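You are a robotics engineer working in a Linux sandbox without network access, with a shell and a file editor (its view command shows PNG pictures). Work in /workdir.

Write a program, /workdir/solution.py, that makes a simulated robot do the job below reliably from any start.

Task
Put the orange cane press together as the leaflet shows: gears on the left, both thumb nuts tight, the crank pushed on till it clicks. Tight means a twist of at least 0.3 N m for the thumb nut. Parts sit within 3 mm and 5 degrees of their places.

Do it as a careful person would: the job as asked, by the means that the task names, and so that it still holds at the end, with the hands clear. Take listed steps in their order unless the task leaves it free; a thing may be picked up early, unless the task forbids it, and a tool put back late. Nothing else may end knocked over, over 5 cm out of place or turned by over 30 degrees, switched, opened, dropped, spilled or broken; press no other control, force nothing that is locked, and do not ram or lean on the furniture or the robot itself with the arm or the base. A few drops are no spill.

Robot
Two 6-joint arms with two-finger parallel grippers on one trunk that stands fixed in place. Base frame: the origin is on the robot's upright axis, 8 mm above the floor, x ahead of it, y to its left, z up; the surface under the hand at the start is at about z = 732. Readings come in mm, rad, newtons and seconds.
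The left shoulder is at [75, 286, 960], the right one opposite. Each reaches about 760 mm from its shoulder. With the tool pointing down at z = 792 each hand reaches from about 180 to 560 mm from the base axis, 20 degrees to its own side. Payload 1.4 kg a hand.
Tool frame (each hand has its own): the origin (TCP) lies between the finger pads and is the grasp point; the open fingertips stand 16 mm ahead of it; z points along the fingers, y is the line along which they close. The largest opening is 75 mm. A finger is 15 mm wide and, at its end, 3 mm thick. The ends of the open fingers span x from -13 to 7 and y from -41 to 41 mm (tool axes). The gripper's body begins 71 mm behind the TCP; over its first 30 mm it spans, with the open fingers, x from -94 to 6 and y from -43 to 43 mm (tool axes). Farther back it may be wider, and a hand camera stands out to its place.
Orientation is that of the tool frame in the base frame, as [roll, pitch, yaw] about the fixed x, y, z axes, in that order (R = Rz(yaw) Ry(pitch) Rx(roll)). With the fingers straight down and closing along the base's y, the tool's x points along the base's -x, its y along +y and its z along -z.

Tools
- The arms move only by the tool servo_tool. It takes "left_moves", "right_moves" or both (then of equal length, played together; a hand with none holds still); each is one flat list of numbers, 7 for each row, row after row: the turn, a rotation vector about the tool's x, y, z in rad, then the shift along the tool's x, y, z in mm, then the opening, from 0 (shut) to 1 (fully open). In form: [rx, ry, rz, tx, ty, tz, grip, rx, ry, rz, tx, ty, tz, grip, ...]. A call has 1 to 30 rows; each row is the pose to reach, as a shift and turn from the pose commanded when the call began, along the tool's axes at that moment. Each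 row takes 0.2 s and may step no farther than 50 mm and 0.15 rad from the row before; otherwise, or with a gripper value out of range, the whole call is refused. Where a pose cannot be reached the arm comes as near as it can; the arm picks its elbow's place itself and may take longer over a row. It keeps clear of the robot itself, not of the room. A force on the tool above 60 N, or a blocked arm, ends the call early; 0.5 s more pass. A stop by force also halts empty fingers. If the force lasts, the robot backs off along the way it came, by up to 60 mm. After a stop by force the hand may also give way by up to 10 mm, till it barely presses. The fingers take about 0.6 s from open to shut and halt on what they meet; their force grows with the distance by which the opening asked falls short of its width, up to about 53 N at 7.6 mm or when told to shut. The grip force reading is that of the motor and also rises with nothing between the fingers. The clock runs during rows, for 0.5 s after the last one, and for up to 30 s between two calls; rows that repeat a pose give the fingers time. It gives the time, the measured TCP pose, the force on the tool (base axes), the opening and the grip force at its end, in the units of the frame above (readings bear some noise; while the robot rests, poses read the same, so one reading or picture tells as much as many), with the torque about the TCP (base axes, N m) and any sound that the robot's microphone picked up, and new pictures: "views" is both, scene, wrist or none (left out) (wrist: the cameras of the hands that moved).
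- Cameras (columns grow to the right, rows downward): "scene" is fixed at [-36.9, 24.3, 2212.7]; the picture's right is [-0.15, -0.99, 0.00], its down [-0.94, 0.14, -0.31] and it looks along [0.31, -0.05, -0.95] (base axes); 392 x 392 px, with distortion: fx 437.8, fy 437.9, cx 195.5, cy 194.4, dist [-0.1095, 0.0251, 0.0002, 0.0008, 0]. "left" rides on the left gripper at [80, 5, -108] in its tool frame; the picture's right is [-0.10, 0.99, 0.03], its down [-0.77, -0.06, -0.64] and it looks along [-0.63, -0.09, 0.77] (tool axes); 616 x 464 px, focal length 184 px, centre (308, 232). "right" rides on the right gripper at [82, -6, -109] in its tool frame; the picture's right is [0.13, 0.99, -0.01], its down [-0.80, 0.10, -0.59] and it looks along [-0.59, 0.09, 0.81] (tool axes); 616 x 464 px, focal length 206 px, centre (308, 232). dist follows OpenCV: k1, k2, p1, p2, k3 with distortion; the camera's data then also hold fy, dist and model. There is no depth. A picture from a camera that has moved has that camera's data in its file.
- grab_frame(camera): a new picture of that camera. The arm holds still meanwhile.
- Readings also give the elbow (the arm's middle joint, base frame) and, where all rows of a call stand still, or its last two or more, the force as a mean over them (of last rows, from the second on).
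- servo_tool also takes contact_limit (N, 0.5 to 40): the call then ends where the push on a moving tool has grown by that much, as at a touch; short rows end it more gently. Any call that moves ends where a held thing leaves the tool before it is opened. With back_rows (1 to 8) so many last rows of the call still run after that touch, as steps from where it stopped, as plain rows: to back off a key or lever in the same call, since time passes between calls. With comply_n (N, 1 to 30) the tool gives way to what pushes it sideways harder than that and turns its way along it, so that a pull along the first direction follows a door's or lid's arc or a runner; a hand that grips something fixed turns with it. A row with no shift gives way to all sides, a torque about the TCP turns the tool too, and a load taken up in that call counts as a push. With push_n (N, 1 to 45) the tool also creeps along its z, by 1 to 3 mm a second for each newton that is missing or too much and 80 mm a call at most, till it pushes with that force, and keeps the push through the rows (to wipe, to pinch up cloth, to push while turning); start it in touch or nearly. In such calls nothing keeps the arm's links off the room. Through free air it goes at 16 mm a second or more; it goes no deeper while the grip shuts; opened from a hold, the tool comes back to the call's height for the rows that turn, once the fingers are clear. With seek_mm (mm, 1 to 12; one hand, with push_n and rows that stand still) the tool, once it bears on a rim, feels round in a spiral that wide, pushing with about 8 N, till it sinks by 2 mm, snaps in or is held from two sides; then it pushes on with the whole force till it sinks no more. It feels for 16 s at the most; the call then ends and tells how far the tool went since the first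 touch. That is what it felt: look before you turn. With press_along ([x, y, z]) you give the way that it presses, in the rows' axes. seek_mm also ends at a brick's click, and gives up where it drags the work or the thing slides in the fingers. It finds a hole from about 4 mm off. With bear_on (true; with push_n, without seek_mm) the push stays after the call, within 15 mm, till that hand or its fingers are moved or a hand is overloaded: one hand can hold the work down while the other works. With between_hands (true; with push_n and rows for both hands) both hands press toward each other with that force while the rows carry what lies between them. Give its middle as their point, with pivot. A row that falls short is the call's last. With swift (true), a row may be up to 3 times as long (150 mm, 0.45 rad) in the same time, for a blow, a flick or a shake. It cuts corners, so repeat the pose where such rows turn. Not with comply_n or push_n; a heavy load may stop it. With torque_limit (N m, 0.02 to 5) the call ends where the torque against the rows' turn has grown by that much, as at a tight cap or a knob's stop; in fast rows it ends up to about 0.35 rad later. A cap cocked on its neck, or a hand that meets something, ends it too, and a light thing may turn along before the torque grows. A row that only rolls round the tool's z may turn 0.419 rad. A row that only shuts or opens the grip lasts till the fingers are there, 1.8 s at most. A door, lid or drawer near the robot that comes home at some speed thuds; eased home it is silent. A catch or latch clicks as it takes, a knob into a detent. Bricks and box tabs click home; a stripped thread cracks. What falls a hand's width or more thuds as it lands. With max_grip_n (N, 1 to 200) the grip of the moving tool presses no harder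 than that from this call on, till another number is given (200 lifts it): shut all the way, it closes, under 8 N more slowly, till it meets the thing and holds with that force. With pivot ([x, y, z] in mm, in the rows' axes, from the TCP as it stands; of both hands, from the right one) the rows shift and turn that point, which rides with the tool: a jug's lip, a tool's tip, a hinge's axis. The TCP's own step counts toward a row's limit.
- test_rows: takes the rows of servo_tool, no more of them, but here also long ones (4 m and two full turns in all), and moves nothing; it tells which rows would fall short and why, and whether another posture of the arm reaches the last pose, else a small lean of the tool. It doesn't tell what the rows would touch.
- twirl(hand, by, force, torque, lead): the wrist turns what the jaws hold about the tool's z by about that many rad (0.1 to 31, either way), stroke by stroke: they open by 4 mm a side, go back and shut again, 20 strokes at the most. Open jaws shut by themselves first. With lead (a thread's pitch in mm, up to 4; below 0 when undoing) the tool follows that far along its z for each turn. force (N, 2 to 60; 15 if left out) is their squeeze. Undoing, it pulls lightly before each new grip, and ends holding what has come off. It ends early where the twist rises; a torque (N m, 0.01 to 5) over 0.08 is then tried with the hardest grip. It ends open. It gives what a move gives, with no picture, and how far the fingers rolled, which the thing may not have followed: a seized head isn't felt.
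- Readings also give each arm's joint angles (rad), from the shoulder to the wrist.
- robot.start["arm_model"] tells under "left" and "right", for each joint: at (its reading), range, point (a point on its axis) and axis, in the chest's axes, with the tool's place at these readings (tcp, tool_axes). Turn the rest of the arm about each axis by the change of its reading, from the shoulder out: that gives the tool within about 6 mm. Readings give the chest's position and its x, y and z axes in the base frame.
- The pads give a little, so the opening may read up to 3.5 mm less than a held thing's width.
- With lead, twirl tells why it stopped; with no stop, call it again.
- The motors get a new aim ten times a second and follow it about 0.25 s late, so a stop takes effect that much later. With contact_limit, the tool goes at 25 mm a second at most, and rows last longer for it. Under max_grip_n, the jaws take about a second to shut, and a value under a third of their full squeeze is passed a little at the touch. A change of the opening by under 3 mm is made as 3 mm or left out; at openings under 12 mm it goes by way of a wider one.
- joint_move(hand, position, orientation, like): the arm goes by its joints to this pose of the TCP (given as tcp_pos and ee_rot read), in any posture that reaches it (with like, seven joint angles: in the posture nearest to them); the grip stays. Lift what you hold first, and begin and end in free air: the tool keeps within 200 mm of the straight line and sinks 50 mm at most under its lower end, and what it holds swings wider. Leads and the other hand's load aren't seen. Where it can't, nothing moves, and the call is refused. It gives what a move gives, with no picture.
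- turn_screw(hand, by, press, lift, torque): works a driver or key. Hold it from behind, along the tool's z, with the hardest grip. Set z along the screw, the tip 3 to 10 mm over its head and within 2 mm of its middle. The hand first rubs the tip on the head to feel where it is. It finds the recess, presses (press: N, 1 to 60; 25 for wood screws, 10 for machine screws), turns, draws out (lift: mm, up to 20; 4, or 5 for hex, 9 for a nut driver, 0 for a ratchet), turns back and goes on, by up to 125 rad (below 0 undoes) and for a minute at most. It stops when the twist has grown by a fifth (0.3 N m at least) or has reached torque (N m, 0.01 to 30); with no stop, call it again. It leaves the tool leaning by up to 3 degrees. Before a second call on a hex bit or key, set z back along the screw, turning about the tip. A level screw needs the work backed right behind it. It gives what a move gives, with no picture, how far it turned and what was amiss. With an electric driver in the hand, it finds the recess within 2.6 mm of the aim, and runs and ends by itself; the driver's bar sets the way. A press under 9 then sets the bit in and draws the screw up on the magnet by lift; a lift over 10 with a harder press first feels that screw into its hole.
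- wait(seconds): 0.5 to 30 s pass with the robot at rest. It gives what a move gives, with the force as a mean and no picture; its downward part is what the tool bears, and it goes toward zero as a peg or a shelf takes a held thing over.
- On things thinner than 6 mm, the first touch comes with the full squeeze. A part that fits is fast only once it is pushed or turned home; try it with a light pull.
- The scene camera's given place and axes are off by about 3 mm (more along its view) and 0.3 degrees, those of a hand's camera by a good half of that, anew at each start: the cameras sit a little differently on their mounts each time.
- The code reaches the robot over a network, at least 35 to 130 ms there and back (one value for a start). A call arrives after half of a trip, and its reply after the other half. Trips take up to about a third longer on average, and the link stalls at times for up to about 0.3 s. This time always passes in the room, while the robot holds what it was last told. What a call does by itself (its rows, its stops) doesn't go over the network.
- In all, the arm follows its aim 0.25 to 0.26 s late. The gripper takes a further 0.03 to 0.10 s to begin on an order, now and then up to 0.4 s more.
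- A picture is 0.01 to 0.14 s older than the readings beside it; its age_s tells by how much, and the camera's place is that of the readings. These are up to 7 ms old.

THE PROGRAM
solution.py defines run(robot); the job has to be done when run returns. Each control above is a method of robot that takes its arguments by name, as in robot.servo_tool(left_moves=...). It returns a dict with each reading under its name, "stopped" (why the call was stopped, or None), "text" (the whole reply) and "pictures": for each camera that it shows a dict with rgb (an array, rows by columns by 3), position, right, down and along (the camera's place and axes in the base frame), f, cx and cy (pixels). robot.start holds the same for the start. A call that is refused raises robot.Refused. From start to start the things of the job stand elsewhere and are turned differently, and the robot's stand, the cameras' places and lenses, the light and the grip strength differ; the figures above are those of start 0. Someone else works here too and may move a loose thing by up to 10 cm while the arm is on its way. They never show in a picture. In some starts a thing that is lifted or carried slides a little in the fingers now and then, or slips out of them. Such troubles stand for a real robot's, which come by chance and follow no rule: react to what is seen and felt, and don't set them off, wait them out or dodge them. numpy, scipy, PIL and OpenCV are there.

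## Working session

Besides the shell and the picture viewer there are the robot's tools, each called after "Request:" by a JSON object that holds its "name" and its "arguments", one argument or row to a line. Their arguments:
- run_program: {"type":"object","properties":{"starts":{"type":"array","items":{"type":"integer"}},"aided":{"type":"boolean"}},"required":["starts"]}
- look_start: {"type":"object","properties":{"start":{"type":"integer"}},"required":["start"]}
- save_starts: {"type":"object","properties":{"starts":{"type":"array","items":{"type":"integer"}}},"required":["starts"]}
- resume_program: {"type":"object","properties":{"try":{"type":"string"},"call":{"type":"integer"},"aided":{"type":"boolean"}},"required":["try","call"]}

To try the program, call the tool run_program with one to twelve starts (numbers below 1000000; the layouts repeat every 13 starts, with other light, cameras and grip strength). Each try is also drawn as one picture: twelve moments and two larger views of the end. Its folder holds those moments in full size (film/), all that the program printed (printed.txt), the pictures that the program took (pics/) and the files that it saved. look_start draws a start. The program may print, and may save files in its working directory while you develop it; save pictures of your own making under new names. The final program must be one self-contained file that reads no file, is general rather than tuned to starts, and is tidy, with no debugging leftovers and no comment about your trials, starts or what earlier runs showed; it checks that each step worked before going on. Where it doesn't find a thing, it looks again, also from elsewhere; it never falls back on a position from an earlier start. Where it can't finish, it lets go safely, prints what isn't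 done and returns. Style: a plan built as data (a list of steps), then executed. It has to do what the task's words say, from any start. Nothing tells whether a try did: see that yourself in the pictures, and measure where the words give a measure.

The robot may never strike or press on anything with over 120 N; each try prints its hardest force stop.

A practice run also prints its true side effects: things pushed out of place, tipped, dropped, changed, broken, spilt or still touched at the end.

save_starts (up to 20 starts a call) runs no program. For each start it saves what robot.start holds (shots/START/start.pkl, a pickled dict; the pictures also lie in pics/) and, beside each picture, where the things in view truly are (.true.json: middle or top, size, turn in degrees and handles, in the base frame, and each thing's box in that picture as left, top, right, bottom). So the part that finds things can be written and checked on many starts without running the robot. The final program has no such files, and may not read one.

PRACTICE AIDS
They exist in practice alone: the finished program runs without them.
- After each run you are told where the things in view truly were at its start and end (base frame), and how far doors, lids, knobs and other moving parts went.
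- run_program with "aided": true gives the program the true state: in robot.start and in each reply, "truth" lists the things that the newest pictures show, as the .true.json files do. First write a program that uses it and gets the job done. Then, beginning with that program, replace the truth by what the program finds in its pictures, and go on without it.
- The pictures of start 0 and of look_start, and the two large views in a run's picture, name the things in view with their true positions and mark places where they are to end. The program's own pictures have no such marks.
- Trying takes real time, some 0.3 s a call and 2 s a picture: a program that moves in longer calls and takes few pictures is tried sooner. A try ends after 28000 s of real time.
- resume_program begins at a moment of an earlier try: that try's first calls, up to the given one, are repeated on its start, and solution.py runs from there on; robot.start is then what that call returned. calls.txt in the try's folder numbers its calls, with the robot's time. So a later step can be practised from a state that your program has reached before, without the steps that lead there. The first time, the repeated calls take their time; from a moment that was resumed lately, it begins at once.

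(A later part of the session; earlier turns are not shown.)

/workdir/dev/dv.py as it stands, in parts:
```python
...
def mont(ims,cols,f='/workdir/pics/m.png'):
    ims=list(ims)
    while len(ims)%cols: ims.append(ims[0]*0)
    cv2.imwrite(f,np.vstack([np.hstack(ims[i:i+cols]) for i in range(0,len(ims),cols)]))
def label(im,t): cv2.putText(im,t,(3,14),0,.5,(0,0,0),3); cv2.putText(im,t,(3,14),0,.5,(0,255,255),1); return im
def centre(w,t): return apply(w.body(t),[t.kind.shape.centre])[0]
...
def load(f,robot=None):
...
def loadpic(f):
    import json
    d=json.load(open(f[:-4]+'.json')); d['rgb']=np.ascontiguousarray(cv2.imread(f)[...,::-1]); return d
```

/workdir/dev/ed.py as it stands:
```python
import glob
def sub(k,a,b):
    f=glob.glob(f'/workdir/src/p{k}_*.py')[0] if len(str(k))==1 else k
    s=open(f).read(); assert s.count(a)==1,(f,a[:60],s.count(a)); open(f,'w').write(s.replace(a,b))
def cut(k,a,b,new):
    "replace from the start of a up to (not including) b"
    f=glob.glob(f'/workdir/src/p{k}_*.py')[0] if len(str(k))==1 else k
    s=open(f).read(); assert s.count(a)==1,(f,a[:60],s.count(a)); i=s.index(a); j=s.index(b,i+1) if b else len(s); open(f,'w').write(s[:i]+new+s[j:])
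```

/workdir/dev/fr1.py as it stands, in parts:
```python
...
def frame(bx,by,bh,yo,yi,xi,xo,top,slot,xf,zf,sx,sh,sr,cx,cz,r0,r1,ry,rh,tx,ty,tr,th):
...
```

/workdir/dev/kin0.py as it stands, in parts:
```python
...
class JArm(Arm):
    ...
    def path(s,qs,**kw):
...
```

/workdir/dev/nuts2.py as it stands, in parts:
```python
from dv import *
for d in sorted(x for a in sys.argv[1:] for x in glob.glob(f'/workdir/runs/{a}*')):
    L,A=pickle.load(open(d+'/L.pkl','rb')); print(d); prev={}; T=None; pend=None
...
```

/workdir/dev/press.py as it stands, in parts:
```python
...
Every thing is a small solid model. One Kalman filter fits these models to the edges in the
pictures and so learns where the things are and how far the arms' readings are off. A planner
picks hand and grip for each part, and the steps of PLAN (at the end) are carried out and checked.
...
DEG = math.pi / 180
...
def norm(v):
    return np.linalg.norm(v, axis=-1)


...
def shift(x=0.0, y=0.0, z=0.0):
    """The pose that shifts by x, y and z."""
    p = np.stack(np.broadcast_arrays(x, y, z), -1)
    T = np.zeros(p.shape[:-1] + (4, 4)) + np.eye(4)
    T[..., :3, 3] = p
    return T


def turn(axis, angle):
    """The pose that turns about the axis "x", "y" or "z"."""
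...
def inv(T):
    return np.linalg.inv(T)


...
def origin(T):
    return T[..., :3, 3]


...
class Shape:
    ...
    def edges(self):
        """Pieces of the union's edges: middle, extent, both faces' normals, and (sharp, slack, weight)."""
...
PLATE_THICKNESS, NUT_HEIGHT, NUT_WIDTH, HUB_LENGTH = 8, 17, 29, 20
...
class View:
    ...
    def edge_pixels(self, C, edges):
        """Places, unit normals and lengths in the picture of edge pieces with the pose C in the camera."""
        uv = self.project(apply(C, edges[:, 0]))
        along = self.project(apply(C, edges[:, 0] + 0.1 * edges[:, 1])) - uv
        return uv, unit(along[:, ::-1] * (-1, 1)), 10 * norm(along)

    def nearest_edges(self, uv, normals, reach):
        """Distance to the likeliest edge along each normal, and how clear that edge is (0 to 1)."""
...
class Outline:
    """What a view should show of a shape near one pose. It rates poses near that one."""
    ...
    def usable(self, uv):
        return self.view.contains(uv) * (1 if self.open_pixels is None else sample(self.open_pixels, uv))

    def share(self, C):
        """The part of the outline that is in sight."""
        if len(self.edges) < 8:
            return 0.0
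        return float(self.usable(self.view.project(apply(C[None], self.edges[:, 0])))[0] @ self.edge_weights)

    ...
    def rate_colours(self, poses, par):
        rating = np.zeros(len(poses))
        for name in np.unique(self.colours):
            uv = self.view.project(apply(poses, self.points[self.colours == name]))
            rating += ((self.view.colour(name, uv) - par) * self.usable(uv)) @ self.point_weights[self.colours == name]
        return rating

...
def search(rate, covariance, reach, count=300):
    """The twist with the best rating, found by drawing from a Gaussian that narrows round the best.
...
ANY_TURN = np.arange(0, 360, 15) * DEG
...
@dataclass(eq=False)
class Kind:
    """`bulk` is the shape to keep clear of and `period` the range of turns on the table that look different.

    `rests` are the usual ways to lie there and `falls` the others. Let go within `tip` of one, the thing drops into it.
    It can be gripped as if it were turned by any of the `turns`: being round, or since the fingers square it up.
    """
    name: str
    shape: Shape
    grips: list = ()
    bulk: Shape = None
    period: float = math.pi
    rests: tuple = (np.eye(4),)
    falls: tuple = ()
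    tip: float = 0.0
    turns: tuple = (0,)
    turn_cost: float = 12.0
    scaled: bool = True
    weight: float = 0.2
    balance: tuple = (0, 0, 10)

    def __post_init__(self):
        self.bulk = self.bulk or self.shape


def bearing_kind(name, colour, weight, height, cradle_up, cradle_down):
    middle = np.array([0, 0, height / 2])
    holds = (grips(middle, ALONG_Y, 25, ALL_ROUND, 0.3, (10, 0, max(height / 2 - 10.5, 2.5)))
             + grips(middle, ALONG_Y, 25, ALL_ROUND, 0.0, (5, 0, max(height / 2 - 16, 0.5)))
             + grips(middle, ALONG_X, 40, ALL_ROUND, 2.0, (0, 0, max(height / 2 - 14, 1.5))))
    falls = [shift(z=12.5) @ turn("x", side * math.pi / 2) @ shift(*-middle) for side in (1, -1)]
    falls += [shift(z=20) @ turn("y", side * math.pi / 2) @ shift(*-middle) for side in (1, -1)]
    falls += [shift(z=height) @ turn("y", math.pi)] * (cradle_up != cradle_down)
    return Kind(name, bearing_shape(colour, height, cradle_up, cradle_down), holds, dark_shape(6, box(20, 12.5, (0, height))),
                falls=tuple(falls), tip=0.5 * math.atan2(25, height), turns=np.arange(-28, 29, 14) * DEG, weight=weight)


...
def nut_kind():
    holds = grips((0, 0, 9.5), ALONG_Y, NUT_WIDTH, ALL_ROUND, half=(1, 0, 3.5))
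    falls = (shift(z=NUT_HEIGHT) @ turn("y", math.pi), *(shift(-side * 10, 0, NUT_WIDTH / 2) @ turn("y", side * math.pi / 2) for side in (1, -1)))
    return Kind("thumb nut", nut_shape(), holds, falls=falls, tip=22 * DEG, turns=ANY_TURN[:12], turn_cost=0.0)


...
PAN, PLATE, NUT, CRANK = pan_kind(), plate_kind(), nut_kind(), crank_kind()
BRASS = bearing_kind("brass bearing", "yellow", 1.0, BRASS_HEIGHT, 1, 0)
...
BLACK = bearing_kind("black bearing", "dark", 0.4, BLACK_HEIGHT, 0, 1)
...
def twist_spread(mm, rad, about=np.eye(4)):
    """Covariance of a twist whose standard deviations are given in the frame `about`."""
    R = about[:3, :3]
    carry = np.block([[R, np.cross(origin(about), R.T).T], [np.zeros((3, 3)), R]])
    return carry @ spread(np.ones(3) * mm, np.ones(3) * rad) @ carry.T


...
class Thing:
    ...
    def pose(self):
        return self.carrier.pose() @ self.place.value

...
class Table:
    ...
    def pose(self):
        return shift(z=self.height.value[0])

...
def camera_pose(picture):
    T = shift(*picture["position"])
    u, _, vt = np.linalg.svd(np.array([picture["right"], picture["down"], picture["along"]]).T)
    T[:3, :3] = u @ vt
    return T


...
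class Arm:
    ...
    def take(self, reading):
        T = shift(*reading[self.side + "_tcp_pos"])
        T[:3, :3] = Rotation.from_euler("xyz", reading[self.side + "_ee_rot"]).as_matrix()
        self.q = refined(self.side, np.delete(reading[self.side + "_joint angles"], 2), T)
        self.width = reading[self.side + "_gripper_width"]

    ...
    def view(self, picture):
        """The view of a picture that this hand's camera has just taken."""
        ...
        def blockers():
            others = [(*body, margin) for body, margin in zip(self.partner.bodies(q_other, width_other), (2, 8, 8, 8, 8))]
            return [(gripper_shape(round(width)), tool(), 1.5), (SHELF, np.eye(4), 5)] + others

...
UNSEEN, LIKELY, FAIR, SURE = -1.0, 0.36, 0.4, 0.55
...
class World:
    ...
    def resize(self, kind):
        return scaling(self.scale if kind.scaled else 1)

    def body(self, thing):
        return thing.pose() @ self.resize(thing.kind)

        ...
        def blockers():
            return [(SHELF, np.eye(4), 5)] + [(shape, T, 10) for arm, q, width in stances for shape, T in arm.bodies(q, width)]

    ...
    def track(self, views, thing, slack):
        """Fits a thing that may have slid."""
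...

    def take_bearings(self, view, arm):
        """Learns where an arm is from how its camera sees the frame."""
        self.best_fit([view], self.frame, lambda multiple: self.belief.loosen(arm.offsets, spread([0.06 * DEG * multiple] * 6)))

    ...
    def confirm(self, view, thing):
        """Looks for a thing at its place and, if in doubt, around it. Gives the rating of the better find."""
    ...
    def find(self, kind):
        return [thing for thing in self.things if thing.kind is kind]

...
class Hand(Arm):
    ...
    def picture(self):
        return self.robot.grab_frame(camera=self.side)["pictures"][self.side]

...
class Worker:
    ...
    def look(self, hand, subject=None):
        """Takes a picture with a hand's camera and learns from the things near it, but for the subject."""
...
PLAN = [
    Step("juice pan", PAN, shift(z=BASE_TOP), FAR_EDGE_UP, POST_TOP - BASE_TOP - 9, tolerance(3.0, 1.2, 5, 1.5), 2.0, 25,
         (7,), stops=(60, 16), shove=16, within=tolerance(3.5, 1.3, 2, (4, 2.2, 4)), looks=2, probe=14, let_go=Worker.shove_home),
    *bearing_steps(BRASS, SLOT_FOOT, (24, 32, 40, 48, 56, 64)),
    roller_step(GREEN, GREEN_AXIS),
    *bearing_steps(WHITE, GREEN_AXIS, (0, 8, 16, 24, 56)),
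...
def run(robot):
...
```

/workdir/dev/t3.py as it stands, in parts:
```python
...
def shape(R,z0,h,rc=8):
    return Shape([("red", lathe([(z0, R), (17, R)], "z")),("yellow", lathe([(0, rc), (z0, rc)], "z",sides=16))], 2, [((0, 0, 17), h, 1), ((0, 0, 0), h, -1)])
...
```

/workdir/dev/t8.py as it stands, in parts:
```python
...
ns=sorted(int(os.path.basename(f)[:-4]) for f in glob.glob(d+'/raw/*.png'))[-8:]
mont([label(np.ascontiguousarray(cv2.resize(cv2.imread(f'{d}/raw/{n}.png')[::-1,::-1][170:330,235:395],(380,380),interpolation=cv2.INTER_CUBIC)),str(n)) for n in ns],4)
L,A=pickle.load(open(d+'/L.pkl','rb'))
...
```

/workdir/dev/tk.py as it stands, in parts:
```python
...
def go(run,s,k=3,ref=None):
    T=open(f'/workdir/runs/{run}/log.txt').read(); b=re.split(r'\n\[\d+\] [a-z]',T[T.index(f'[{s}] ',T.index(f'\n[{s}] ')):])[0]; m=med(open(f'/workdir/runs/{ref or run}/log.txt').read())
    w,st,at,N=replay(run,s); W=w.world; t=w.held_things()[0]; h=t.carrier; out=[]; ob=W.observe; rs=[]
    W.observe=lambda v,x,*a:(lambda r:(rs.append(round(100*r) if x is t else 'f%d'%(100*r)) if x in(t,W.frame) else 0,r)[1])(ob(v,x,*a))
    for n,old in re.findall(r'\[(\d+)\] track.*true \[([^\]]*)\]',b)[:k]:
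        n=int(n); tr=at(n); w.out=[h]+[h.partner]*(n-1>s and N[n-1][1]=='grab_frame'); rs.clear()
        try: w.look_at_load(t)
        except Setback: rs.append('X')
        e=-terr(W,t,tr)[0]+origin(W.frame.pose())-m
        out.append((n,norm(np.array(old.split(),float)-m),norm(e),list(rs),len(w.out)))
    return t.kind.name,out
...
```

```bash
cd /workdir/dev; cat t13.py; python3 - <<'E'
import glob,re
for f in sorted(glob.glob('/workdir/runs/0[34]*/log.txt')):
    title=''; out=[]
    for l in open(f):
        if l.startswith('['): title=l.split(' t=')[0]; first=True
        m=re.search(r'track .* tilt ([\d.]+)/(\d+)',l)
        if m and ('bearing' in title or 'nut' in title) and first:
            first=False; a,b=float(m[1]),float(m[2])
            if a>45 or b>45: out.append(f"{title.replace(' bearing','').replace('left ','').replace('right ','')} {a:.0f}/{b:.0f}")
    if out: print(f.split('/')[-2],'; '.join(out))
import json
t=[(f.split('/')[-3],x['name'],x['tilt']) for f in glob.glob('/workdir/shots/*/pics/*scene*.true.json') for x in (lambda j:j if isinstance(j,list) else j['things'])(json.load(open(f))) if x.get('tilt',0)>10 and 'roller' not in x['name'] and 'crank' not in x['name'] and 'leaf' not in x['name']]
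print(t)
E
cat ../src/p3*.py | sed -n '/^class Outline/,/^def search/p'
```

```text
from dv import *
class R: Refused=Exception
for f in sys.argv[1:]:
    w,i,n=load('/workdir/runs/'+f.replace('_','_start')+'.pkl',R()); W=w.world; st=PLAN[i]
    t=min([t for t in W.find(st.kind) if not t.fitted],key=lambda p:norm(origin(p.pose()-W.frame.pose())))
    print(f,st.title,centre(W,t).round(),t.pose()[:3,:3].round(1).tolist(),{o.kind.name:round(g) for o in W.things if o is not t for g in [gap(t.kind.bulk,W.body(t),o.kind.bulk,W.body(o))] if g<25})
    p=Planner(W,st); held=p.prospects(t); print(' finite held',np.isfinite(held).sum(1),'seat',np.isfinite(p.seat_costs).sum(1))
    tools=(t.pose()@turn('z',np.array(t.kind.turns)))[:,None]@p.grips; rooms=[Room(W,h) for h in W.arms]; S=np.array([r.strain(tools,way_out(tools)) for r in rooms])
    print(' reachable',np.isfinite(S).sum((1,2)),'& useful',np.isfinite(S+held[:,None]).sum((1,2)),'clear',cheapest(S,lambda h,a,g:rooms[h].crowding(tools[a,g],way_out(tools[a,g]),opening_for(p.widths[g])),1200))
    c=p.best_grip(t); print(' grip',c and (c[0].side,round(math.acos(-c[1][2,2])/DEG)))
    if not c:
        try: print(' pull',p.best_pull(t)[2])
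        except Setback as e: print(e,[bool(best_fingerhold(W,t,40*turn('z',a)[:3,0])) for a in ANY_TURN[::3]])
036_start135 [845] thumb nut 0/180
044_start158 [290] brass 89/89
044_start202 [363] white 90/90; [379] white 90/90; [873] thumb nut 179/179; [917] thumb nut 0/180
044_start203 [360] brass 90/90; [376] brass 90/90; [758] white 91/89; [772] white 93/90; [1078] black 90/90; [1456] thumb nut 90/90; [1474] thumb nut 86/90
044_start205 [571] white 91/90; [635] white 90/89; [941] black 89/90; [1670] thumb nut 179/180
045_start217 [273] white 90/89; [291] white 90/91
049_start232 [99] brass 179/0; [162] brass 91/90
049_start234 [318] brass 180/0; [395] brass 89/89
049_start244 [248] white 90/90; [267] white 2/179
[]
class Outline:
    """What a view should show of a shape near one pose. It rates poses near that one."""

    def __init__(self, view, shape, C, bodies=(), most=150, open_pixels=None):
        self.view, self.open_pixels = view, open_pixels
        eye = origin(inv(C))
        edges, (points, squarely, colours) = shape.edges_seen(eye, most), shape.faces_seen(eye, 80)
        _, normals, lengths = view.edge_pixels(C, edges)
        shown, tinted = (in_sight(np.zeros(3), apply(C, p), bodies) & (apply(C, p)[:, 2] > 20) for p in (edges[:, 0], points))
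        lengths = np.minimum(lengths, 3 * np.median(lengths)) * edges[:, 4, 2] if len(edges) else lengths
        self.edges, self.normals = edges[shown], doubled(normals[shown])
        self.edge_weights = lengths[shown] / (lengths.sum() + 1e-9)
        self.points, self.colours = points[tinted], colours[tinted]
        self.point_weights = squarely[tinted] / (squarely.sum() + 1e-9)
        self.pixels_per_mm = view.focal[0] / max(30, apply(C, [shape.centre])[0, 2])

    def usable(self, uv):
        return self.view.contains(uv) * (1 if self.open_pixels is None else sample(self.open_pixels, uv))

    def share(self, C):
        """The part of the outline that is in sight."""
        if len(self.edges) < 8:
            return 0.0
        return float(self.usable(self.view.project(apply(C[None], self.edges[:, 0])))[0] @ self.edge_weights)

    def rate(self, poses, blur):
        """Evidence for each pose in the camera: about 1 if all fits, below 0 if little does."""
        if len(self.edges) < 8:
            return np.zeros(len(poses))
        uv = self.view.project(apply(poses, self.edges[:, 0]))
        match = np.clip((sample(self.view.edge_map(blur), uv) * self.normals).sum(2), 0, 1)
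        return ((1.6 * match - 0.2) * self.usable(uv)) @ self.edge_weights + 0.5 * self.rate_colours(poses, 0.3)

    def rate_colours(self, poses, par):
        rating = np.zeros(len(poses))
        for name in np.unique(self.colours):
            uv = self.view.project(apply(poses, self.points[self.colours == name]))
            rating += ((self.view.colour(name, uv) - par) * self.usable(uv)) @ self.point_weights[self.colours == name]
        return rating

    def verdict(self, C):
        """The part of the outline that lies right on edges, less a share for wrong colours."""
        view = self.view
        uv, normals, _ = view.edge_pixels(C, self.edges)
        offsets, clear = view.nearest_edges(uv, normals, 1.5)
        slack = self.edges[:, 4, 1] * self.pixels_per_mm
        met = (clear * np.exp(-offsets**2 / (1.6 + 2 * slack**2)) * self.usable(uv[None])[0]) @ self.edge_weights
        return (met + 0.3 * min(self.rate_colours(C[None], 0)[0], 0)) / (self.share(C) + 0.03)


def blur_for(pixels):
    return 4 if pixels > 9 else 2 if pixels > 3 else 1


def search(rate, covariance, reach, count=300):
```

```bash
cd /workdir/dev; grep "check_seat" ../runs/049_start234/log.txt | sed -n 2,3p; sed -n '/^\[30[0-9]\]/,/^\[318\]/p' ../runs/049_start234/log.txt | cut -c1-130; grep -n "nut t\|tried\|confirm\|track" ../runs/044_start202/log.txt | sed -n '/\[8[4-9][0-9]\]/,/\[93[0-9]\]/p' | cut -c1-110 | head -24; python3 - <<'E'
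from dv import *
ims=[]
import re
def crop(run,n,name,k=0):
    d=f'/workdir/runs/{run}'; L,A=pickle.load(open(d+'/L.pkl','rb')); o=[l for l in L if l[0]==n][0][3]; p=loadpic(f'{d}/raw/{n}.png')
    R=np.array([p['right'],p['down'],p['along']]); xs=sorted([x for x in o['truth'] if name in x['name']],key=lambda x:norm(np.array(x['centre'])-p['position'])); x=xs[k]; c=R@(np.array(x['centre'])-p['position']); u,v=p['cx']+p['f']*c[0]/c[2],p['cy']+p['f']*c[1]/c[2]
    return label(np.ascontiguousarray(cv2.resize(cv2.getRectSubPix(p['rgb'][...,::-1].copy(),(100,100),(u,v)),(300,300),interpolation=cv2.INTER_CUBIC)[::-1,::-1]),f"{run[-3:]} {n} tilt {x['tilt']}")
for a in [('049_start232',87,'brass'),('049_start232',91,'brass'),('049_start232',100,'brass'),('049_start232',152,'brass'),('049_start232',167,'brass'),('049_start232',168,'brass'),('049_start232',170,'brass'),('049_start232',181,'brass'),('049_start232',125,'brass'),('049_start232',126,'brass'),('044_start202',874,'nut'),('044_start202',918,'nut')]:
    try: ims.append(crop(*a))
    except Exception as e: print(a,repr(e))
mont(ims,4)
E
```

```text
  [363-366] check_seat off [-0.4  0.4  0.6  2.3 -1.  -0.2] truth [458.0, -99.0, 787.0] -92.0 0
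  [441-444] check_seat off [-0.1 -0.6  0.6  0.5 -0.2 -0.3] truth [455.0, -210.0, 787.0] -91.0 0
[309] left brass bearing t=842 cpu=128
  [309-309] best_grip left at [383. 171. 751.] turn -0 tilt 20
  [311] confirm 0.55 frame 0.54 moved [-0.1  0.5  0.2 -0.   0.   0.4] true [ 447.9 -157.6  731.5]
  [313-314] settle 0.4 [-0.6 -0.5 -1.2 -0.1 -0.1 -0.6] F[0. 1. 0.]
  [314-316] settle 0.6 [-1.2  1.1 -0.2  0.1 -0.3  0.1] F[-0. -0. -1.]
  [316-317] grip 0 -> 24.0
[318] left brass bearing t=868 cpu=130
385:[863] right thumb nut t=1848 cpu=329
387:  [866] tried 0.74 frame 0.62 moved [-0.3 -1.3 -0.2 -0.  -0.   0.4] true [ 401.7 -166.1  733.5]
391:[873] right thumb nut t=1875 cpu=332
392:  [874] track 66 67 fr 63 moved [ 0.5 -1.4 -0.   0.1  0.3  0. ] true [ 398.6 -164.5  734.1] tilt 178.8/179
398:[901] right thumb nut t=1923 cpu=341
400:  [904] tried 0.80 frame 0.57 moved [ 0.1  0.2 -0.1 -0.  -0.   0.6] true [ 400.5 -167.6  733.4]
402:  [908] tried 0.84 frame 0.62 moved [ 0.3  0.  -0.   0.  -0.   0.5] true [ 402.1 -164.8  733.9]
404:[908] right thumb nut t=1950 cpu=348
406:  [910] tried 0.77 frame -1.00 moved [ 2.3  1.6 -0.  -0.   0.   2.1] true [ 399.7 -166.2  733.9]
410:[917] right thumb nut t=1967 cpu=351
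411:  [918] track 66 67 fr -100 moved [-2.8  1.  -2.  -0.   0.   0. ] true [ 400.  -166.8  738.1] tilt 0.4/180
417:  [925] confirm 0.73 frame 0.69 moved [ 0.  -0.3  0.2 -0.   0.1  0. ] true [ 402.3 -168.5  732.8]
422:  [934] track 82 80 fr 74 moved [-0.7  0.2  1.6  0.1 -0.   0.2] true [ 402.7 -168.2  731. ] tilt 90.0/90
```

View /workdir/pics/m.png

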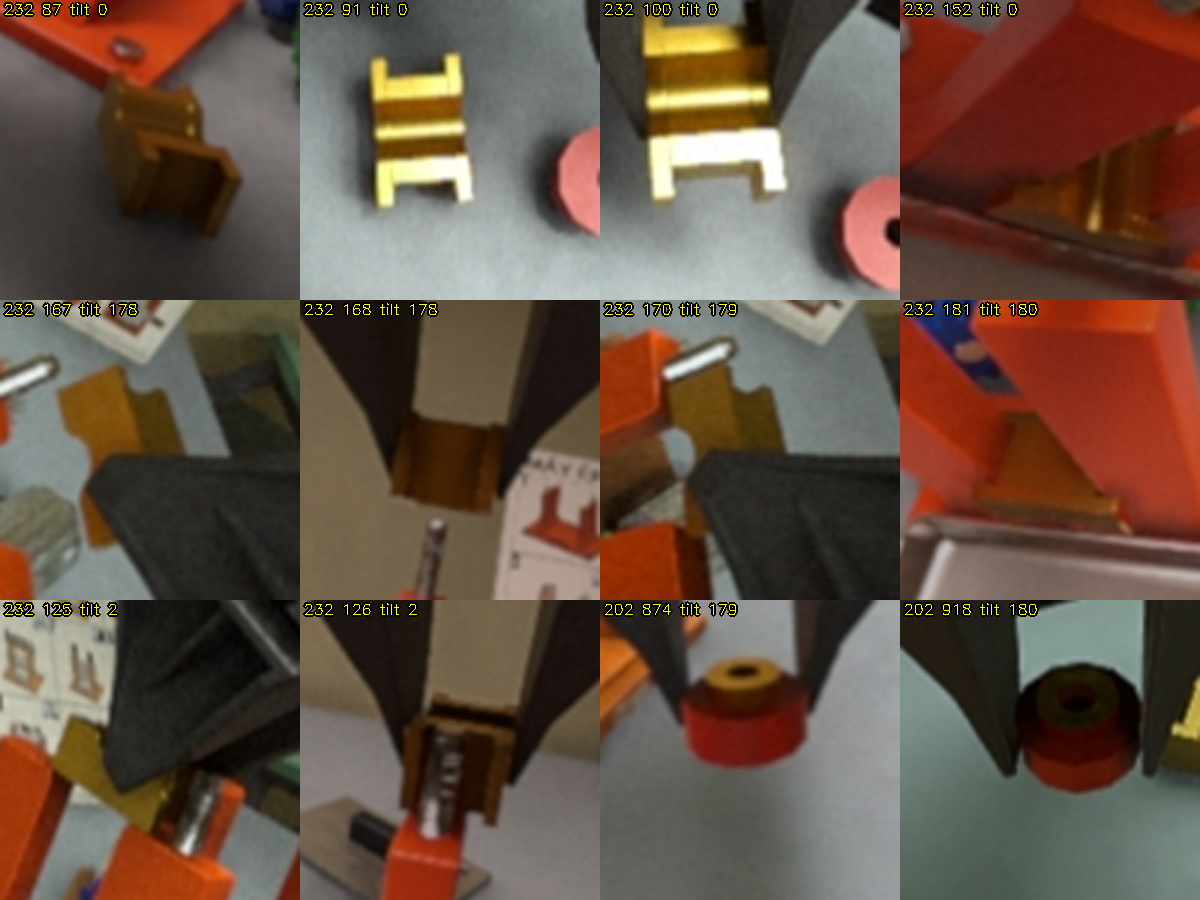

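```bash
cd /workdir/dev; grep -n "^class Thing" -A28 press.py; grep -n "has_fallen" press.py; cat > flip.py <<'E'
"evidence for the believed way up, in the recorded looks"
from dv import *
class R:
    Refused=Exception
    def grab_frame(s,camera): return {'pictures':{camera:s.p}}
def sup(W,view,t,T):
    C=inv(view.pose())@T; sh=t.kind.shape; o=Outline(view,sh,C,W.blockers(view,t),5000)
    if len(o.edges)<8: return np.zeros(3)
    uv,normals,lengths=view.edge_pixels(C,o.edges); off,clear=view.nearest_edges(uv,normals,1.5); slack=o.edges[:,4,1]*o.pixels_per_mm
    met=clear*np.exp(-off**2/(1.6+2*slack**2)); w=np.minimum(lengths,3*np.median(lengths))*o.edges[:,4,2]*o.usable(uv[None])[0]
    return np.array([met@w,w.sum(),o.rate_colours(C[None],0)[0]])
out=[]
for d in sorted(x for a in sys.argv[2:] for x in glob.glob(f'/workdir/runs/{a}*')):
    L,A=pickle.load(open(d+'/L.pkl','rb')); S=sorted(int(f.split('/s')[-1][:-4]) for f in glob.glob(d+'/s*.pkl')); seen=0
    for a,b in zip(S,S[1:]):
        r=R(); w,i,n=load(f'{d}/s{a}.pkl',r); W=w.world
        if PLAN[i].kind not in (BRASS,BLACK,NUT): continue
        parts=[t for t in W.find(PLAN[i].kind) if not t.fitted]
        if not parts: continue
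        t=min(parts,key=lambda p:(p.carrier is W.table,norm(origin(p.pose()-W.frame.pose()))))
        if t.carrier is W.frame: continue
        fr=[l for l in L if a<l[0]<=b and l[1]=='grab_frame' and l[2]['camera']!='scene'][:1 if t.carrier is W.table else 5]
        for n,_,k,o in fr:
            for h in W.arms: h.take(o)
            if t.carrier in W.arms and t.carrier.width<5: break
            h=[h for h in W.arms if h.side==k['camera']][0]; r.p=loadpic(f'{d}/raw/{n}.png'); v=w.look(h,t)
            ok=W.confirm(v,t)>LIKELY if t.carrier is W.table else W.track([v],t,twist_spread((0.4,0.1,0.4),(0.004,0.012,0.004),inv(t.place.value)))
            m=[x for x in o.get('truth') or () if t.kind.name in x['name']]
            if not ok or not m: continue
            x=min(m,key=lambda x:norm(centre(W,t)-x['centre'])); c=t.kind.shape.centre; F=shift(*c)@turn('y',math.pi)@shift(*-c)
            out.append((d[-12:],n,t.kind.name,'table' if t.carrier is W.table else 'own' if t.carrier is h else 'other',math.acos(np.clip(t.pose()[2,2],-1,1))/DEG,x['tilt'],sup(W,v,t,W.body(t)),sup(W,v,t,W.body(t)@F)))
    pickle.dump(out,open(sys.argv[1],'wb'))
E
(python3 flip.py /tmp/f1.pkl 049 044_start202 > /tmp/f1.log 2>&1 &) ; timeout 570 python3 flip.py /tmp/f2.pkl 045 044_start20[35]; cat /tmp/f1.log
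```

```text
808:class Thing:
809-    """A thing on its carrier: the table, the frame or a hand.
810-
811-    It was last taken from `home` by `grip`, and left in the frame from `last_hold`, going too far by `overshoot`.
812-    """
813-
814-    def __init__(self, kind, carrier, place):
815-        self.kind, self.carrier, self.place = kind, carrier, place
816-        self.fitted = self.amiss = self.has_fallen = False
817-        self.refits, self.overshoot = 0, 0.0
818-        self.home = self.grip = self.last_hold = None
819-
820-    def pose(self):
821-        return self.carrier.pose() @ self.place.value
822-
823-    def unknowns(self):
824-        return self.carrier.unknowns() + [self.place]
825-
826-
827-class Table:
828-    def __init__(self, belief):
829-        self.height = belief.add([738.0], spread(10))
830-
831-    def pose(self):
832-        return shift(z=self.height.value[0])
833-
834-    def unknowns(self):
835-        return [self.height]
836-
816:        self.fitted = self.amiss = self.has_fallen = False
1178:        rating = UNSEEN if thing.has_fallen else self.observe(view, thing, SURE)
1832:                    thing.has_fallen = not untouched
Traceback (most recent call last):
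  File "/workdir/dev/flip.py", line 24, in <module>
    for h in W.arms: h.take(o)
                     ~~~~~~^^^
  File "/workdir/dev/press.py", line 873, in take
    T = shift(*reading[self.side + "_tcp_pos"])
               ~~~~~~~^^^^^^^^^^^^^^^^^^^^^^^^
KeyError: 'left_tcp_pos'Traceback (most recent call last):
  File "/workdir/dev/flip.py", line 24, in <module>
    for h in W.arms: h.take(o)
                     ~~~~~~^^^
  File "/workdir/dev/press.py", line 873, in take
    T = shift(*reading[self.side + "_tcp_pos"])
               ~~~~~~~^^^^^^^^^^^^^^^^^^^^^^^^
KeyError: 'left_tcp_pos'
```

```bash
cd /workdir/dev; pgrep -af flip.py; python3 - <<'E'
from ed import sub
sub('/workdir/dev/flip.py',"for h in W.arms: h.take(o)","for h in W.arms: h.take([l[3] for l in L if l[0]<n and (h.side+'_moves' in l[2] or l[2].get('hand')==h.side)][-1])")
E
(python3 flip.py /tmp/f1.pkl 049 044_start202 > /tmp/f1.log 2>&1 &) ; timeout 570 python3 flip.py /tmp/f2.pkl 045 044_start203 044_start205; cat /tmp/f1.log; pgrep -af flip.py; ls -la /tmp/f?.pkl
```

```text
-rw-r--r-- 1 agent agent 55680 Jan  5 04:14 /tmp/f1.pkl
-rw-r--r-- 1 agent agent 57207 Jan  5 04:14 /tmp/f2.pkl
```

```bash
cd /workdir/dev; cat > flip2.py <<'E'
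import pickle,numpy as np
np.set_printoptions(precision=2,suppress=True,linewidth=200)
O=pickle.load(open('/tmp/f1.pkl','rb'))+pickle.load(open('/tmp/f2.pkl','rb'))
for name in ('brass bearing','black bearing','thumb nut'):
  for where in ('table','own','other'):
    X=[(o,1 if abs(o[4]-o[5])<abs(180-o[4]-o[5]) else -1) for o in O if o[2]==name and o[3]==where and abs(o[5]-90)>20]
    D=np.array([s*(o[6]-o[7]) for o,s in X])
    print(name,where,len(X),'wrong',sum(s<0 for _,s in X),'dlen',np.percentile(D[:,1],[5,50,95]),'colour',np.percentile(D[:,2],[0,5,50]))
    for p in (.15,.3): print('    ',p,np.percentile(D[:,0]-p*D[:,1],[0,2,10,25,50,90]).round(1),'wrong ones',np.array([d[0]-p*d[1] for d,(o,s) in zip(D,X) if s<0]).round(1),'truly down',np.array([d[0]-p*d[1] for d,(o,s) in zip(D,X) if o[5]>110]).round(1))
print([(o[0][-3:],o[1],o[2][:5],o[3],round((o[6]-o[7])[:2]@(1,-.3),1)) for o in O if abs(o[5]-90)<=20])
E
python3 flip2.py | sed 's/np.float64//g'
```

```text
brass bearing table 54 wrong 4 dlen [ 70.18  86.14 101.72] colour [-0.19 -0.11 -0.  ]
     0.15 [ 8.4 20.9 36.9 43.  49.9 66.6] wrong ones [20.4 58.1  8.4 40. ] truly down []
     0.3 [-5.3  8.8 24.2 30.  37.7 51.3] wrong ones [ 8.2 46.  -5.3 29.7] truly down []
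brass bearing own 121 wrong 6 dlen [ 86.85 101.74 116.84] colour [-0.26 -0.15 -0.05]
     0.15 [30.6 41.4 54.2 63.2 73.2 85.4] wrong ones [62.  61.2 66.8 59.3 41.4 36.2] truly down [66.8 59.3]
     0.3 [17.  27.8 39.4 48.8 59.1 68.6] wrong ones [47.5 46.1 52.3 44.7 29.  21.9] truly down [52.3 44.7]
brass bearing other 65 wrong 1 dlen [-3.69  4.52 35.76] colour [-0.19 -0.14  0.  ]
     0.15 [-0.   0.4  1.1  3.3 12.2 27.2] wrong ones [21.2] truly down [21.2]
     0.3 [-3.6 -1.4  0.8  3.5 10.7 22.8] wrong ones [25.7] truly down [25.7]
black bearing table 61 wrong 0 dlen [-102.66  -86.62  -67.68] colour [-0.04 -0.02  0.  ]
     0.15 [-5.1 -4.   3.3  7.3 10.9 15. ] wrong ones [] truly down []
     0.3 [ 7.2  8.2 15.7 19.7 22.4 28.6] wrong ones [] truly down []
black bearing own 147 wrong 0 dlen [-119.25 -102.42  -87.77] colour [-0.15 -0.13 -0.05]
     0.15 [-78.  -66.3 -20.6  -7.8   1.9   9.4] wrong ones [] truly down []
     0.3 [-63.5 -53.   -3.2   7.6  17.1  24.8] wrong ones [] truly down []
black bearing other 70 wrong 0 dlen [-16.53   5.96  18.86] colour [-0.16 -0.11  0.01]
     0.15 [-2.4 -1.6  2.5  8.  11.9 19.8] wrong ones [] truly down []
     0.3 [-2.1 -1.5  0.9  7.5 10.2 18.6] wrong ones [] truly down []
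thumb nut table 51 wrong 1 dlen [-67.37 -56.73  61.89] colour [0.29 0.36 0.77]
     0.15 [-36.1  17.2  23.2  41.4  50.4  69.1] wrong ones [-36.1] truly down [ 47.2  54.4  93.5 -36.1  49. ]
     0.3 [-47.2  26.9  32.1  43.8  56.9  75.5] wrong ones [-47.2] truly down [ 37.2  43.9  85.1 -47.2  40.5]
thumb nut own 115 wrong 1 dlen [-92.05 -41.39 -26.54] colour [-0.24  0.    0.55]
     0.15 [-44.7  19.2  33.2  50.4  62.6  88.9] wrong ones [-44.7] truly down [ 99.9 -44.7  76.2  62.6]
     0.3 [-59.2  30.5  45.2  59.3  71.4  94. ] wrong ones [-59.2] truly down [ 92.8 -59.2  64.8  51.4]
thumb nut other 64 wrong 0 dlen [-43.52  -8.61   5.47] colour [-0.    0.03  0.18]
     0.15 [ 1.5  3.5  7.4 10.7 14.2 29.5] wrong ones [] truly down []
     0.3 [ 2.8  5.3  9.1 11.7 15.4 33.5] wrong ones [] truly down []
[('202', 552, 'black', 'table', (26.4)), ('202', 592, 'black', 'table', (34.5)), ('202', 613, 'black', 'table', (19.4)), ('202', 653, 'black', 'table', (35.3)), ('202', 674, 'black', 'table', (-2.3)), ('202', 904, 'thumb', 'table', (76.9)), ('232', 154, 'brass', 'table', (42.4)), ('232', 163, 'brass', 'own', (-41.2)), ('234', 390, 'brass', 'table', (49.0)), ('234', 396, 'brass', 'own', (61.1)), ('203', 355, 'brass', 'table', (32.3)), ('203', 361, 'brass', 'own', (45.1)), ('203', 363, 'brass', 'own', (62.3)), ('203', 369, 'brass', 'table', (25.5)), ('203', 377, 'brass', 'own', (55.8)), ('203', 382, 'brass', 'own', (-1.0)), ('203', 1073, 'black', 'table', (24.4)), ('203', 1079, 'black', 'own', (47.7)), ('203', 1441, 'thumb', 'table', (51.3)), ('203', 1449, 'thumb', 'table', (87.9)), ('203', 1457, 'thumb', 'own', (89.7)), ('203', 1459, 'thumb', 'own', (87.3)), ('203', 1467, 'thumb', 'table', (59.7)), ('203', 1475, 'thumb', 'own', (31.2)), ('205', 937, 'black', 'table', (40.7)), ('205',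 942, 'black', 'own', (46.2))]
```

```bash
cd /workdir/dev; cat > crop.py <<'E'
from dv import *
LL={}
def crop(run,n,name,k=0,size=240):
    d=glob.glob(f'/workdir/runs/*{run}')[0]
    if d not in LL: LL[d]=pickle.load(open(d+'/L.pkl','rb'))[0]
    o=[l for l in LL[d] if l[0]==n][0][3]; p=loadpic(f'{d}/raw/{n}.png')
    R=np.array([p['right'],p['down'],p['along']]); x=sorted([x for x in o['truth'] if name in x['name']],key=lambda x:norm(np.array(x['centre'])-p['position']))[k]; c=R@(np.array(x['centre'])-p['position']); u,v=p['cx']+p['f']*c[0]/c[2],p['cy']+p['f']*c[1]/c[2]
    im=(255*(p['rgb'][...,::-1]/255.)**.6).astype(np.uint8)
    return label(np.ascontiguousarray(cv2.resize(cv2.getRectSubPix(im,(110,110),(u,v)),(size,size),interpolation=cv2.INTER_CUBIC)[::-1,::-1]),f"{run[-3:]} {n} tilt {x['tilt']}")
E
python3 - <<'E'
from crop import *
O=pickle.load(open('/tmp/f1.pkl','rb'))+pickle.load(open('/tmp/f2.pkl','rb'))
X=sorted([(round((o[6]-o[7])[:2]@(1,-.25)),o[0],o[1],round(o[6][0]/o[6][1],2)) for o in O if o[2][:2]=='bl' and o[3]=='own' and o[5]<70])[:16]; print([(a,b[-3:],c,float(d)) for a,b,c,d in X])
mont([crop(x[1],x[2],'black') for x in X[:16:2]],4)
E
```

```text
[(-68, '233', 358, 0.55), (-66, '220', 305, 0.7), (-58, '233', 363, 0.51), (-57, '220', 314, 0.71), (-51, '220', 311, 0.67), (-44, '213', 728, 0.69), (-43, '213', 737, 0.63), (-43, '233', 366, 0.51), (-33, '213', 734, 0.59), (-27, '223', 381, 0.66), (-22, '223', 384, 0.62), (-15, '218', 425, 0.68), (-13, '234', 646, 0.48), (-12, '230', 343, 0.73), (-11, '218', 427, 0.69), (-9, '209', 463, 0.72)]
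```

View /workdir/pics/m.png

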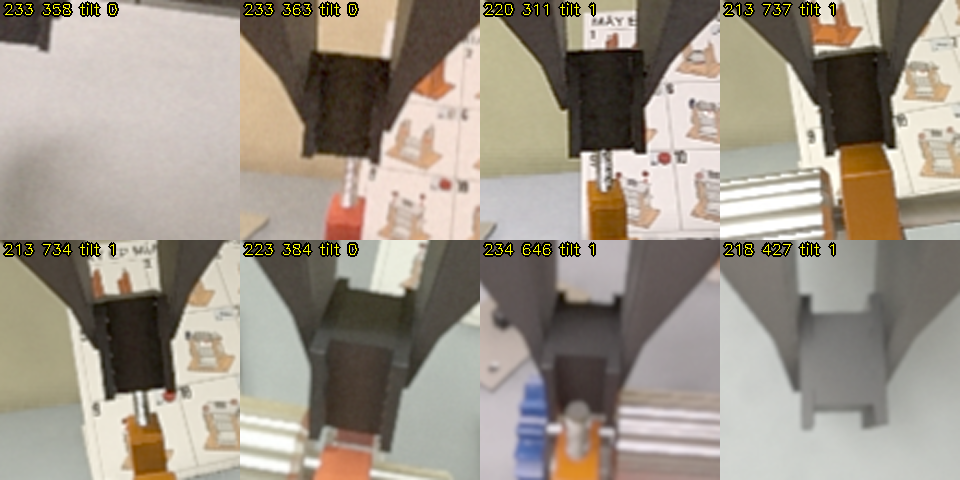

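```bash
cd /workdir/dev; grep -n "^from\|^import" press.py; grep -n "flip" ../src/*.py | head; cat > /tmp/e.py <<'E'
import sys; sys.path.insert(0,'/workdir/dev')
from ed import *
sub(3,'''        self.edge_weights = lengths[shown] / (lengths.sum() + 1e-9)
''','''        self.length = lengths.sum() + 1e-9
        self.edge_weights = lengths[shown] / self.length
''')
cut(3,'    def verdict(self, C):','\n\ndef blur_for','''    def hits(self, C):
        """The pixels along the outline, and how well each lies on an edge."""
        uv, normals, _ = self.view.edge_pixels(C, self.edges)
        offsets, clear = self.view.nearest_edges(uv, normals, 1.5)
        slack = self.edges[:, 4, 1] * self.pixels_per_mm
        return uv, clear * np.exp(-offsets**2 / (1.6 + 2 * slack**2)) * self.usable(uv[None])[0]

    def verdict(self, C):
        """The part of the outline that lies right on edges, less a share for wrong colours."""
        return (self.hits(C)[1] @ self.edge_weights + 0.3 * min(self.rate_colours(C[None], 0)[0], 0)) / (self.share(C) + 0.03)
''')
sub(6,'''    def take_bearings(self, view, arm):''','''    def case_for_flip(self, view, thing):
        """How many pixels of edge speak for a thing being the other way up, going by the edges that only one way shows."""
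        pixels, gains = [], []
        for flip in (thing.kind.flip, np.eye(4)):
            C = inv(view.pose()) @ self.body(thing) @ flip
            outline = Outline(view, thing.kind.shape, C, self.blockers(view, thing), 5000)
            if not outline.share(C):
                return 0.0
            uv, hits = outline.hits(C)
            pixels.append(uv)
            gains.append((hits - 0.25) * outline.edge_weights * outline.length)
        apart = norm(pixels[0][:, None] - pixels[1]) > 2.5
        return gains[0] @ apart.all(1) - gains[1] @ apart.all(0)

    def take_bearings(self, view, arm):''')
k=[f for f in glob.glob('/workdir/src/*.py') if 'class Kind:' in open(f).read()][0]
sub(k,'''    It can be gripped as if it were turned by any of the `turns`: being round, or since the fingers square it up.
''','''    It can be gripped as if it were turned by any of the `turns`: being round, or since the fingers square it up.
    Turned over by `flip`, it looks nearly the same but does not fit.
''')
sub(k,'''    tip: float = 0.0
''','''    tip: float = 0.0
    flip: np.ndarray = None
''')
sub(k,'''    falls += [shift(z=height) @ turn("y", math.pi)] * (cradle_up != cradle_down)
''','''    flip = shift(z=height) @ turn("y", math.pi) if cradle_up != cradle_down else None
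    falls += [flip] * (flip is not None)
''')
sub(k,'tip=0.5 * math.atan2(25, height), turns','tip=0.5 * math.atan2(25, height), flip=flip, turns')
sub(k,'''holds, falls=falls, tip=22 * DEG, turns=ANY_TURN[:12], turn_cost=0.0)''','''holds, falls=falls, tip=22 * DEG, flip=shift(z=NUT_HEIGHT + 5) @ turn("y", math.pi),
                turns=ANY_TURN[:12], turn_cost=0.0)''')
sub('/workdir/dev/flip.py',"sup(W,v,t,W.body(t)),sup(W,v,t,W.body(t)@F)))","-W.case_for_flip(v,t)))")
E
grep -q case_for_flip ../src/p6_world.py || python3 /tmp/e.py; python3 build.py
cat > flip2.py <<'E'
import pickle,numpy as np
np.set_printoptions(precision=0,suppress=True,linewidth=200)
O=pickle.load(open('/tmp/f1.pkl','rb'))+pickle.load(open('/tmp/f2.pkl','rb'))
for name in ('brass bearing','black bearing','thumb nut'):
  for where in ('table','own','other'):
    X=[(o,1 if abs(o[4]-o[5])<abs(180-o[4]-o[5]) else -1) for o in O if o[2]==name and o[3]==where and abs(o[5]-90)>20]
    D=np.array([s*o[6] for o,s in X])
    print(name,where,len(X),np.percentile(D,[0,2,10,25,50,90]),'wrong ones',np.array([d for d,(o,s) in zip(D,X) if s<0]),'truly down',np.array([d for d,(o,s) in zip(D,X) if o[5]>110]))
print([(o[0][-3:],o[1],o[2][:5],o[3],round(o[6])) for o in O if abs(o[5]-90)<=20])
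E
(python3 flip.py /tmp/f1.pkl 049 044_start202 > /tmp/f1.log 2>&1 &) ; timeout 540 python3 flip.py /tmp/f2.pkl 045 044_start203 044_start205; sleep 20; cat /tmp/f1.log; pgrep -af flip.py; python3 flip2.py
```

```text
8:import contextlib
9:import functools
10:import itertools
11:import math
12:import re
13:from dataclasses import dataclass
15:import cv2
16:import numpy as np
17:from scipy.sparse.csgraph import dijkstra
18:from scipy.spatial import ConvexHull
19:from scipy.spatial.transform import Rotation
../src/p4_things.py:16:    return [(T @ turn("z", flip), width, cost) for T in poses for flip in (0, math.pi)]
brass bearing table 54 [-0.  0. 22. 29. 35. 49.] wrong ones [12. 44. -0. 26.] truly down []
brass bearing own 121 [ 0.  0.  0. 22. 50. 74.] wrong ones [46. 50.  0.  0. 32. 24.] truly down [0. 0.]
brass bearing other 65 [-2. -2.  0.  0.  2. 17.] wrong ones [15.] truly down [15.]
black bearing table 61 [-4. -4.  1.  7. 10. 16.] wrong ones [] truly down []
black bearing own 147 [-27. -12.  -0.   3.  11.  18.] wrong ones [] truly down []
black bearing other 70 [-1. -1.  1.  3.  6. 11.] wrong ones [] truly down []
thumb nut table 51 [ 0.  2.  5.  7.  9. 15.] wrong ones [36.] truly down [29. 37. 14. 36. 34.]
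thumb nut own 115 [-1.  2.  7. 11. 14. 26.] wrong ones [22.] truly down [ 8. 22. 43. 33.]
thumb nut other 64 [-2. -1.  0. -0.  1. 12.] wrong ones [] truly down []
[('202', 552, 'black', 'table', 15), ('202', 592, 'black', 'table', 36), ('202', 613, 'black', 'table', 8), ('202', 653, 'black', 'table', 36), ('202', 674, 'black', 'table', 8), ('202', 904, 'thumb', 'table', 8), ('232', 154, 'brass', 'table', 0), ('232', 163, 'brass', 'own', 0), ('234', 390, 'brass', 'table', 47), ('234', 396, 'brass', 'own', 55), ('203', 355, 'brass', 'table', 35), ('203', 361, 'brass', 'own', 46), ('203', 363, 'brass', 'own', 59), ('203', 369, 'brass', 'table', 0), ('203', 377, 'brass', 'own', 0), ('203', 382, 'brass', 'own', 0), ('203', 1073, 'black', 'table', 11), ('203', 1079, 'black', 'own', 17), ('203', 1441, 'thumb', 'table', 4), ('203', 1449, 'thumb', 'table', 15), ('203', 1457, 'thumb', 'own', 30), ('203', 1459, 'thumb', 'own', 32), ('203', 1467, 'thumb', 'table', 12), ('203', 1475, 'thumb', 'own', 12), ('205', 937, 'black', 'table', 16), ('205', 942, 'black', 'own', 13)]
```

```bash
cd /workdir/dev; python3 - <<'E'
from crop import *
O=pickle.load(open('/tmp/f1.pkl','rb'))+pickle.load(open('/tmp/f2.pkl','rb'))
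X=sorted([(round(o[6]),o[0],o[1]) for o in O if o[2][:2]=='bl' and o[3]=='own' and o[5]<70])[:10]; print([(a,b[-3:],c) for a,b,c in X])
mont([cv2.resize(cv2.imread(f'/workdir/runs/{x[1]}/ov/{x[2]}.jpg'),(300,300)) for x in X[:4]]+[crop(x[1],x[2],'black',size=300) for x in X[:4]],4)
E
grep -n "def nearest_edges" -A22 press.py
```

```text
[(-27, '223', 381), (-22, '223', 384), (-13, '234', 646), (-12, '230', 343), (-9, '209', 463), (-5, '217', 398), (-5, '234', 643), (-3, '209', 409), (-3, '230', 322), (0, '205', 910)]
498:    def nearest_edges(self, uv, normals, reach):
499-        """Distance to the likeliest edge along each normal, and how clear that edge is (0 to 1)."""
500-        steps = np.arange(-reach - 1, reach + 1.01, 0.5)
501-        across = (uv[:, None] + steps[:, None] * normals[:, None]) * 2 + 0.5
502-        profile = np.mean([sample(self.fine, across + normals[:, None, ::-1] * (k, -k)) for k in np.linspace(-4.8, 4.8, 5)], 0)
503-        parallel = np.maximum((unit(sample(self.tensor, across[:, 1:-1])) * doubled(normals)[:, None]).sum(2), 0)
504-        strength = norm(profile[:, 2:] - profile[:, :-2]) / math.sqrt(3)
505-        before, at, after, steps = strength[:, :-2], strength[:, 1:-1], strength[:, 2:], steps[2:-2]
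506-        clear = ((at >= before) & (at > after)) * parallel[:, 1:-1]**2 * at**2 / (at**2 + (0.6 + self.grain)**2)
507-        best = np.arange(len(uv)), (clear * at**0.3 * np.exp(-(steps / reach)**2)).argmax(1)
508-        before, at, after, clear = before[best], at[best], after[best], clear[best]
509-        return steps[best[1]] + 0.25 * (clear > 0) * (before - after) / np.minimum(before - 2 * at + after, -1e-6), clear
510-
511-
512-def doubled(normals):
513-    return np.stack([normals[..., 0]**2 - normals[..., 1]**2, 2 * normals[..., 0] * normals[..., 1]], -1)
514-
515-
516-def in_sight(eye, points, bodies):
517-    """Which points no body hides from the eye. Bodies are (shape, pose, margin)."""
518-    free = np.ones(len(points), bool)
519-    rays, lengths = unit(points - eye), norm(points - eye)
520-    for shape, T, margin in bodies:
```

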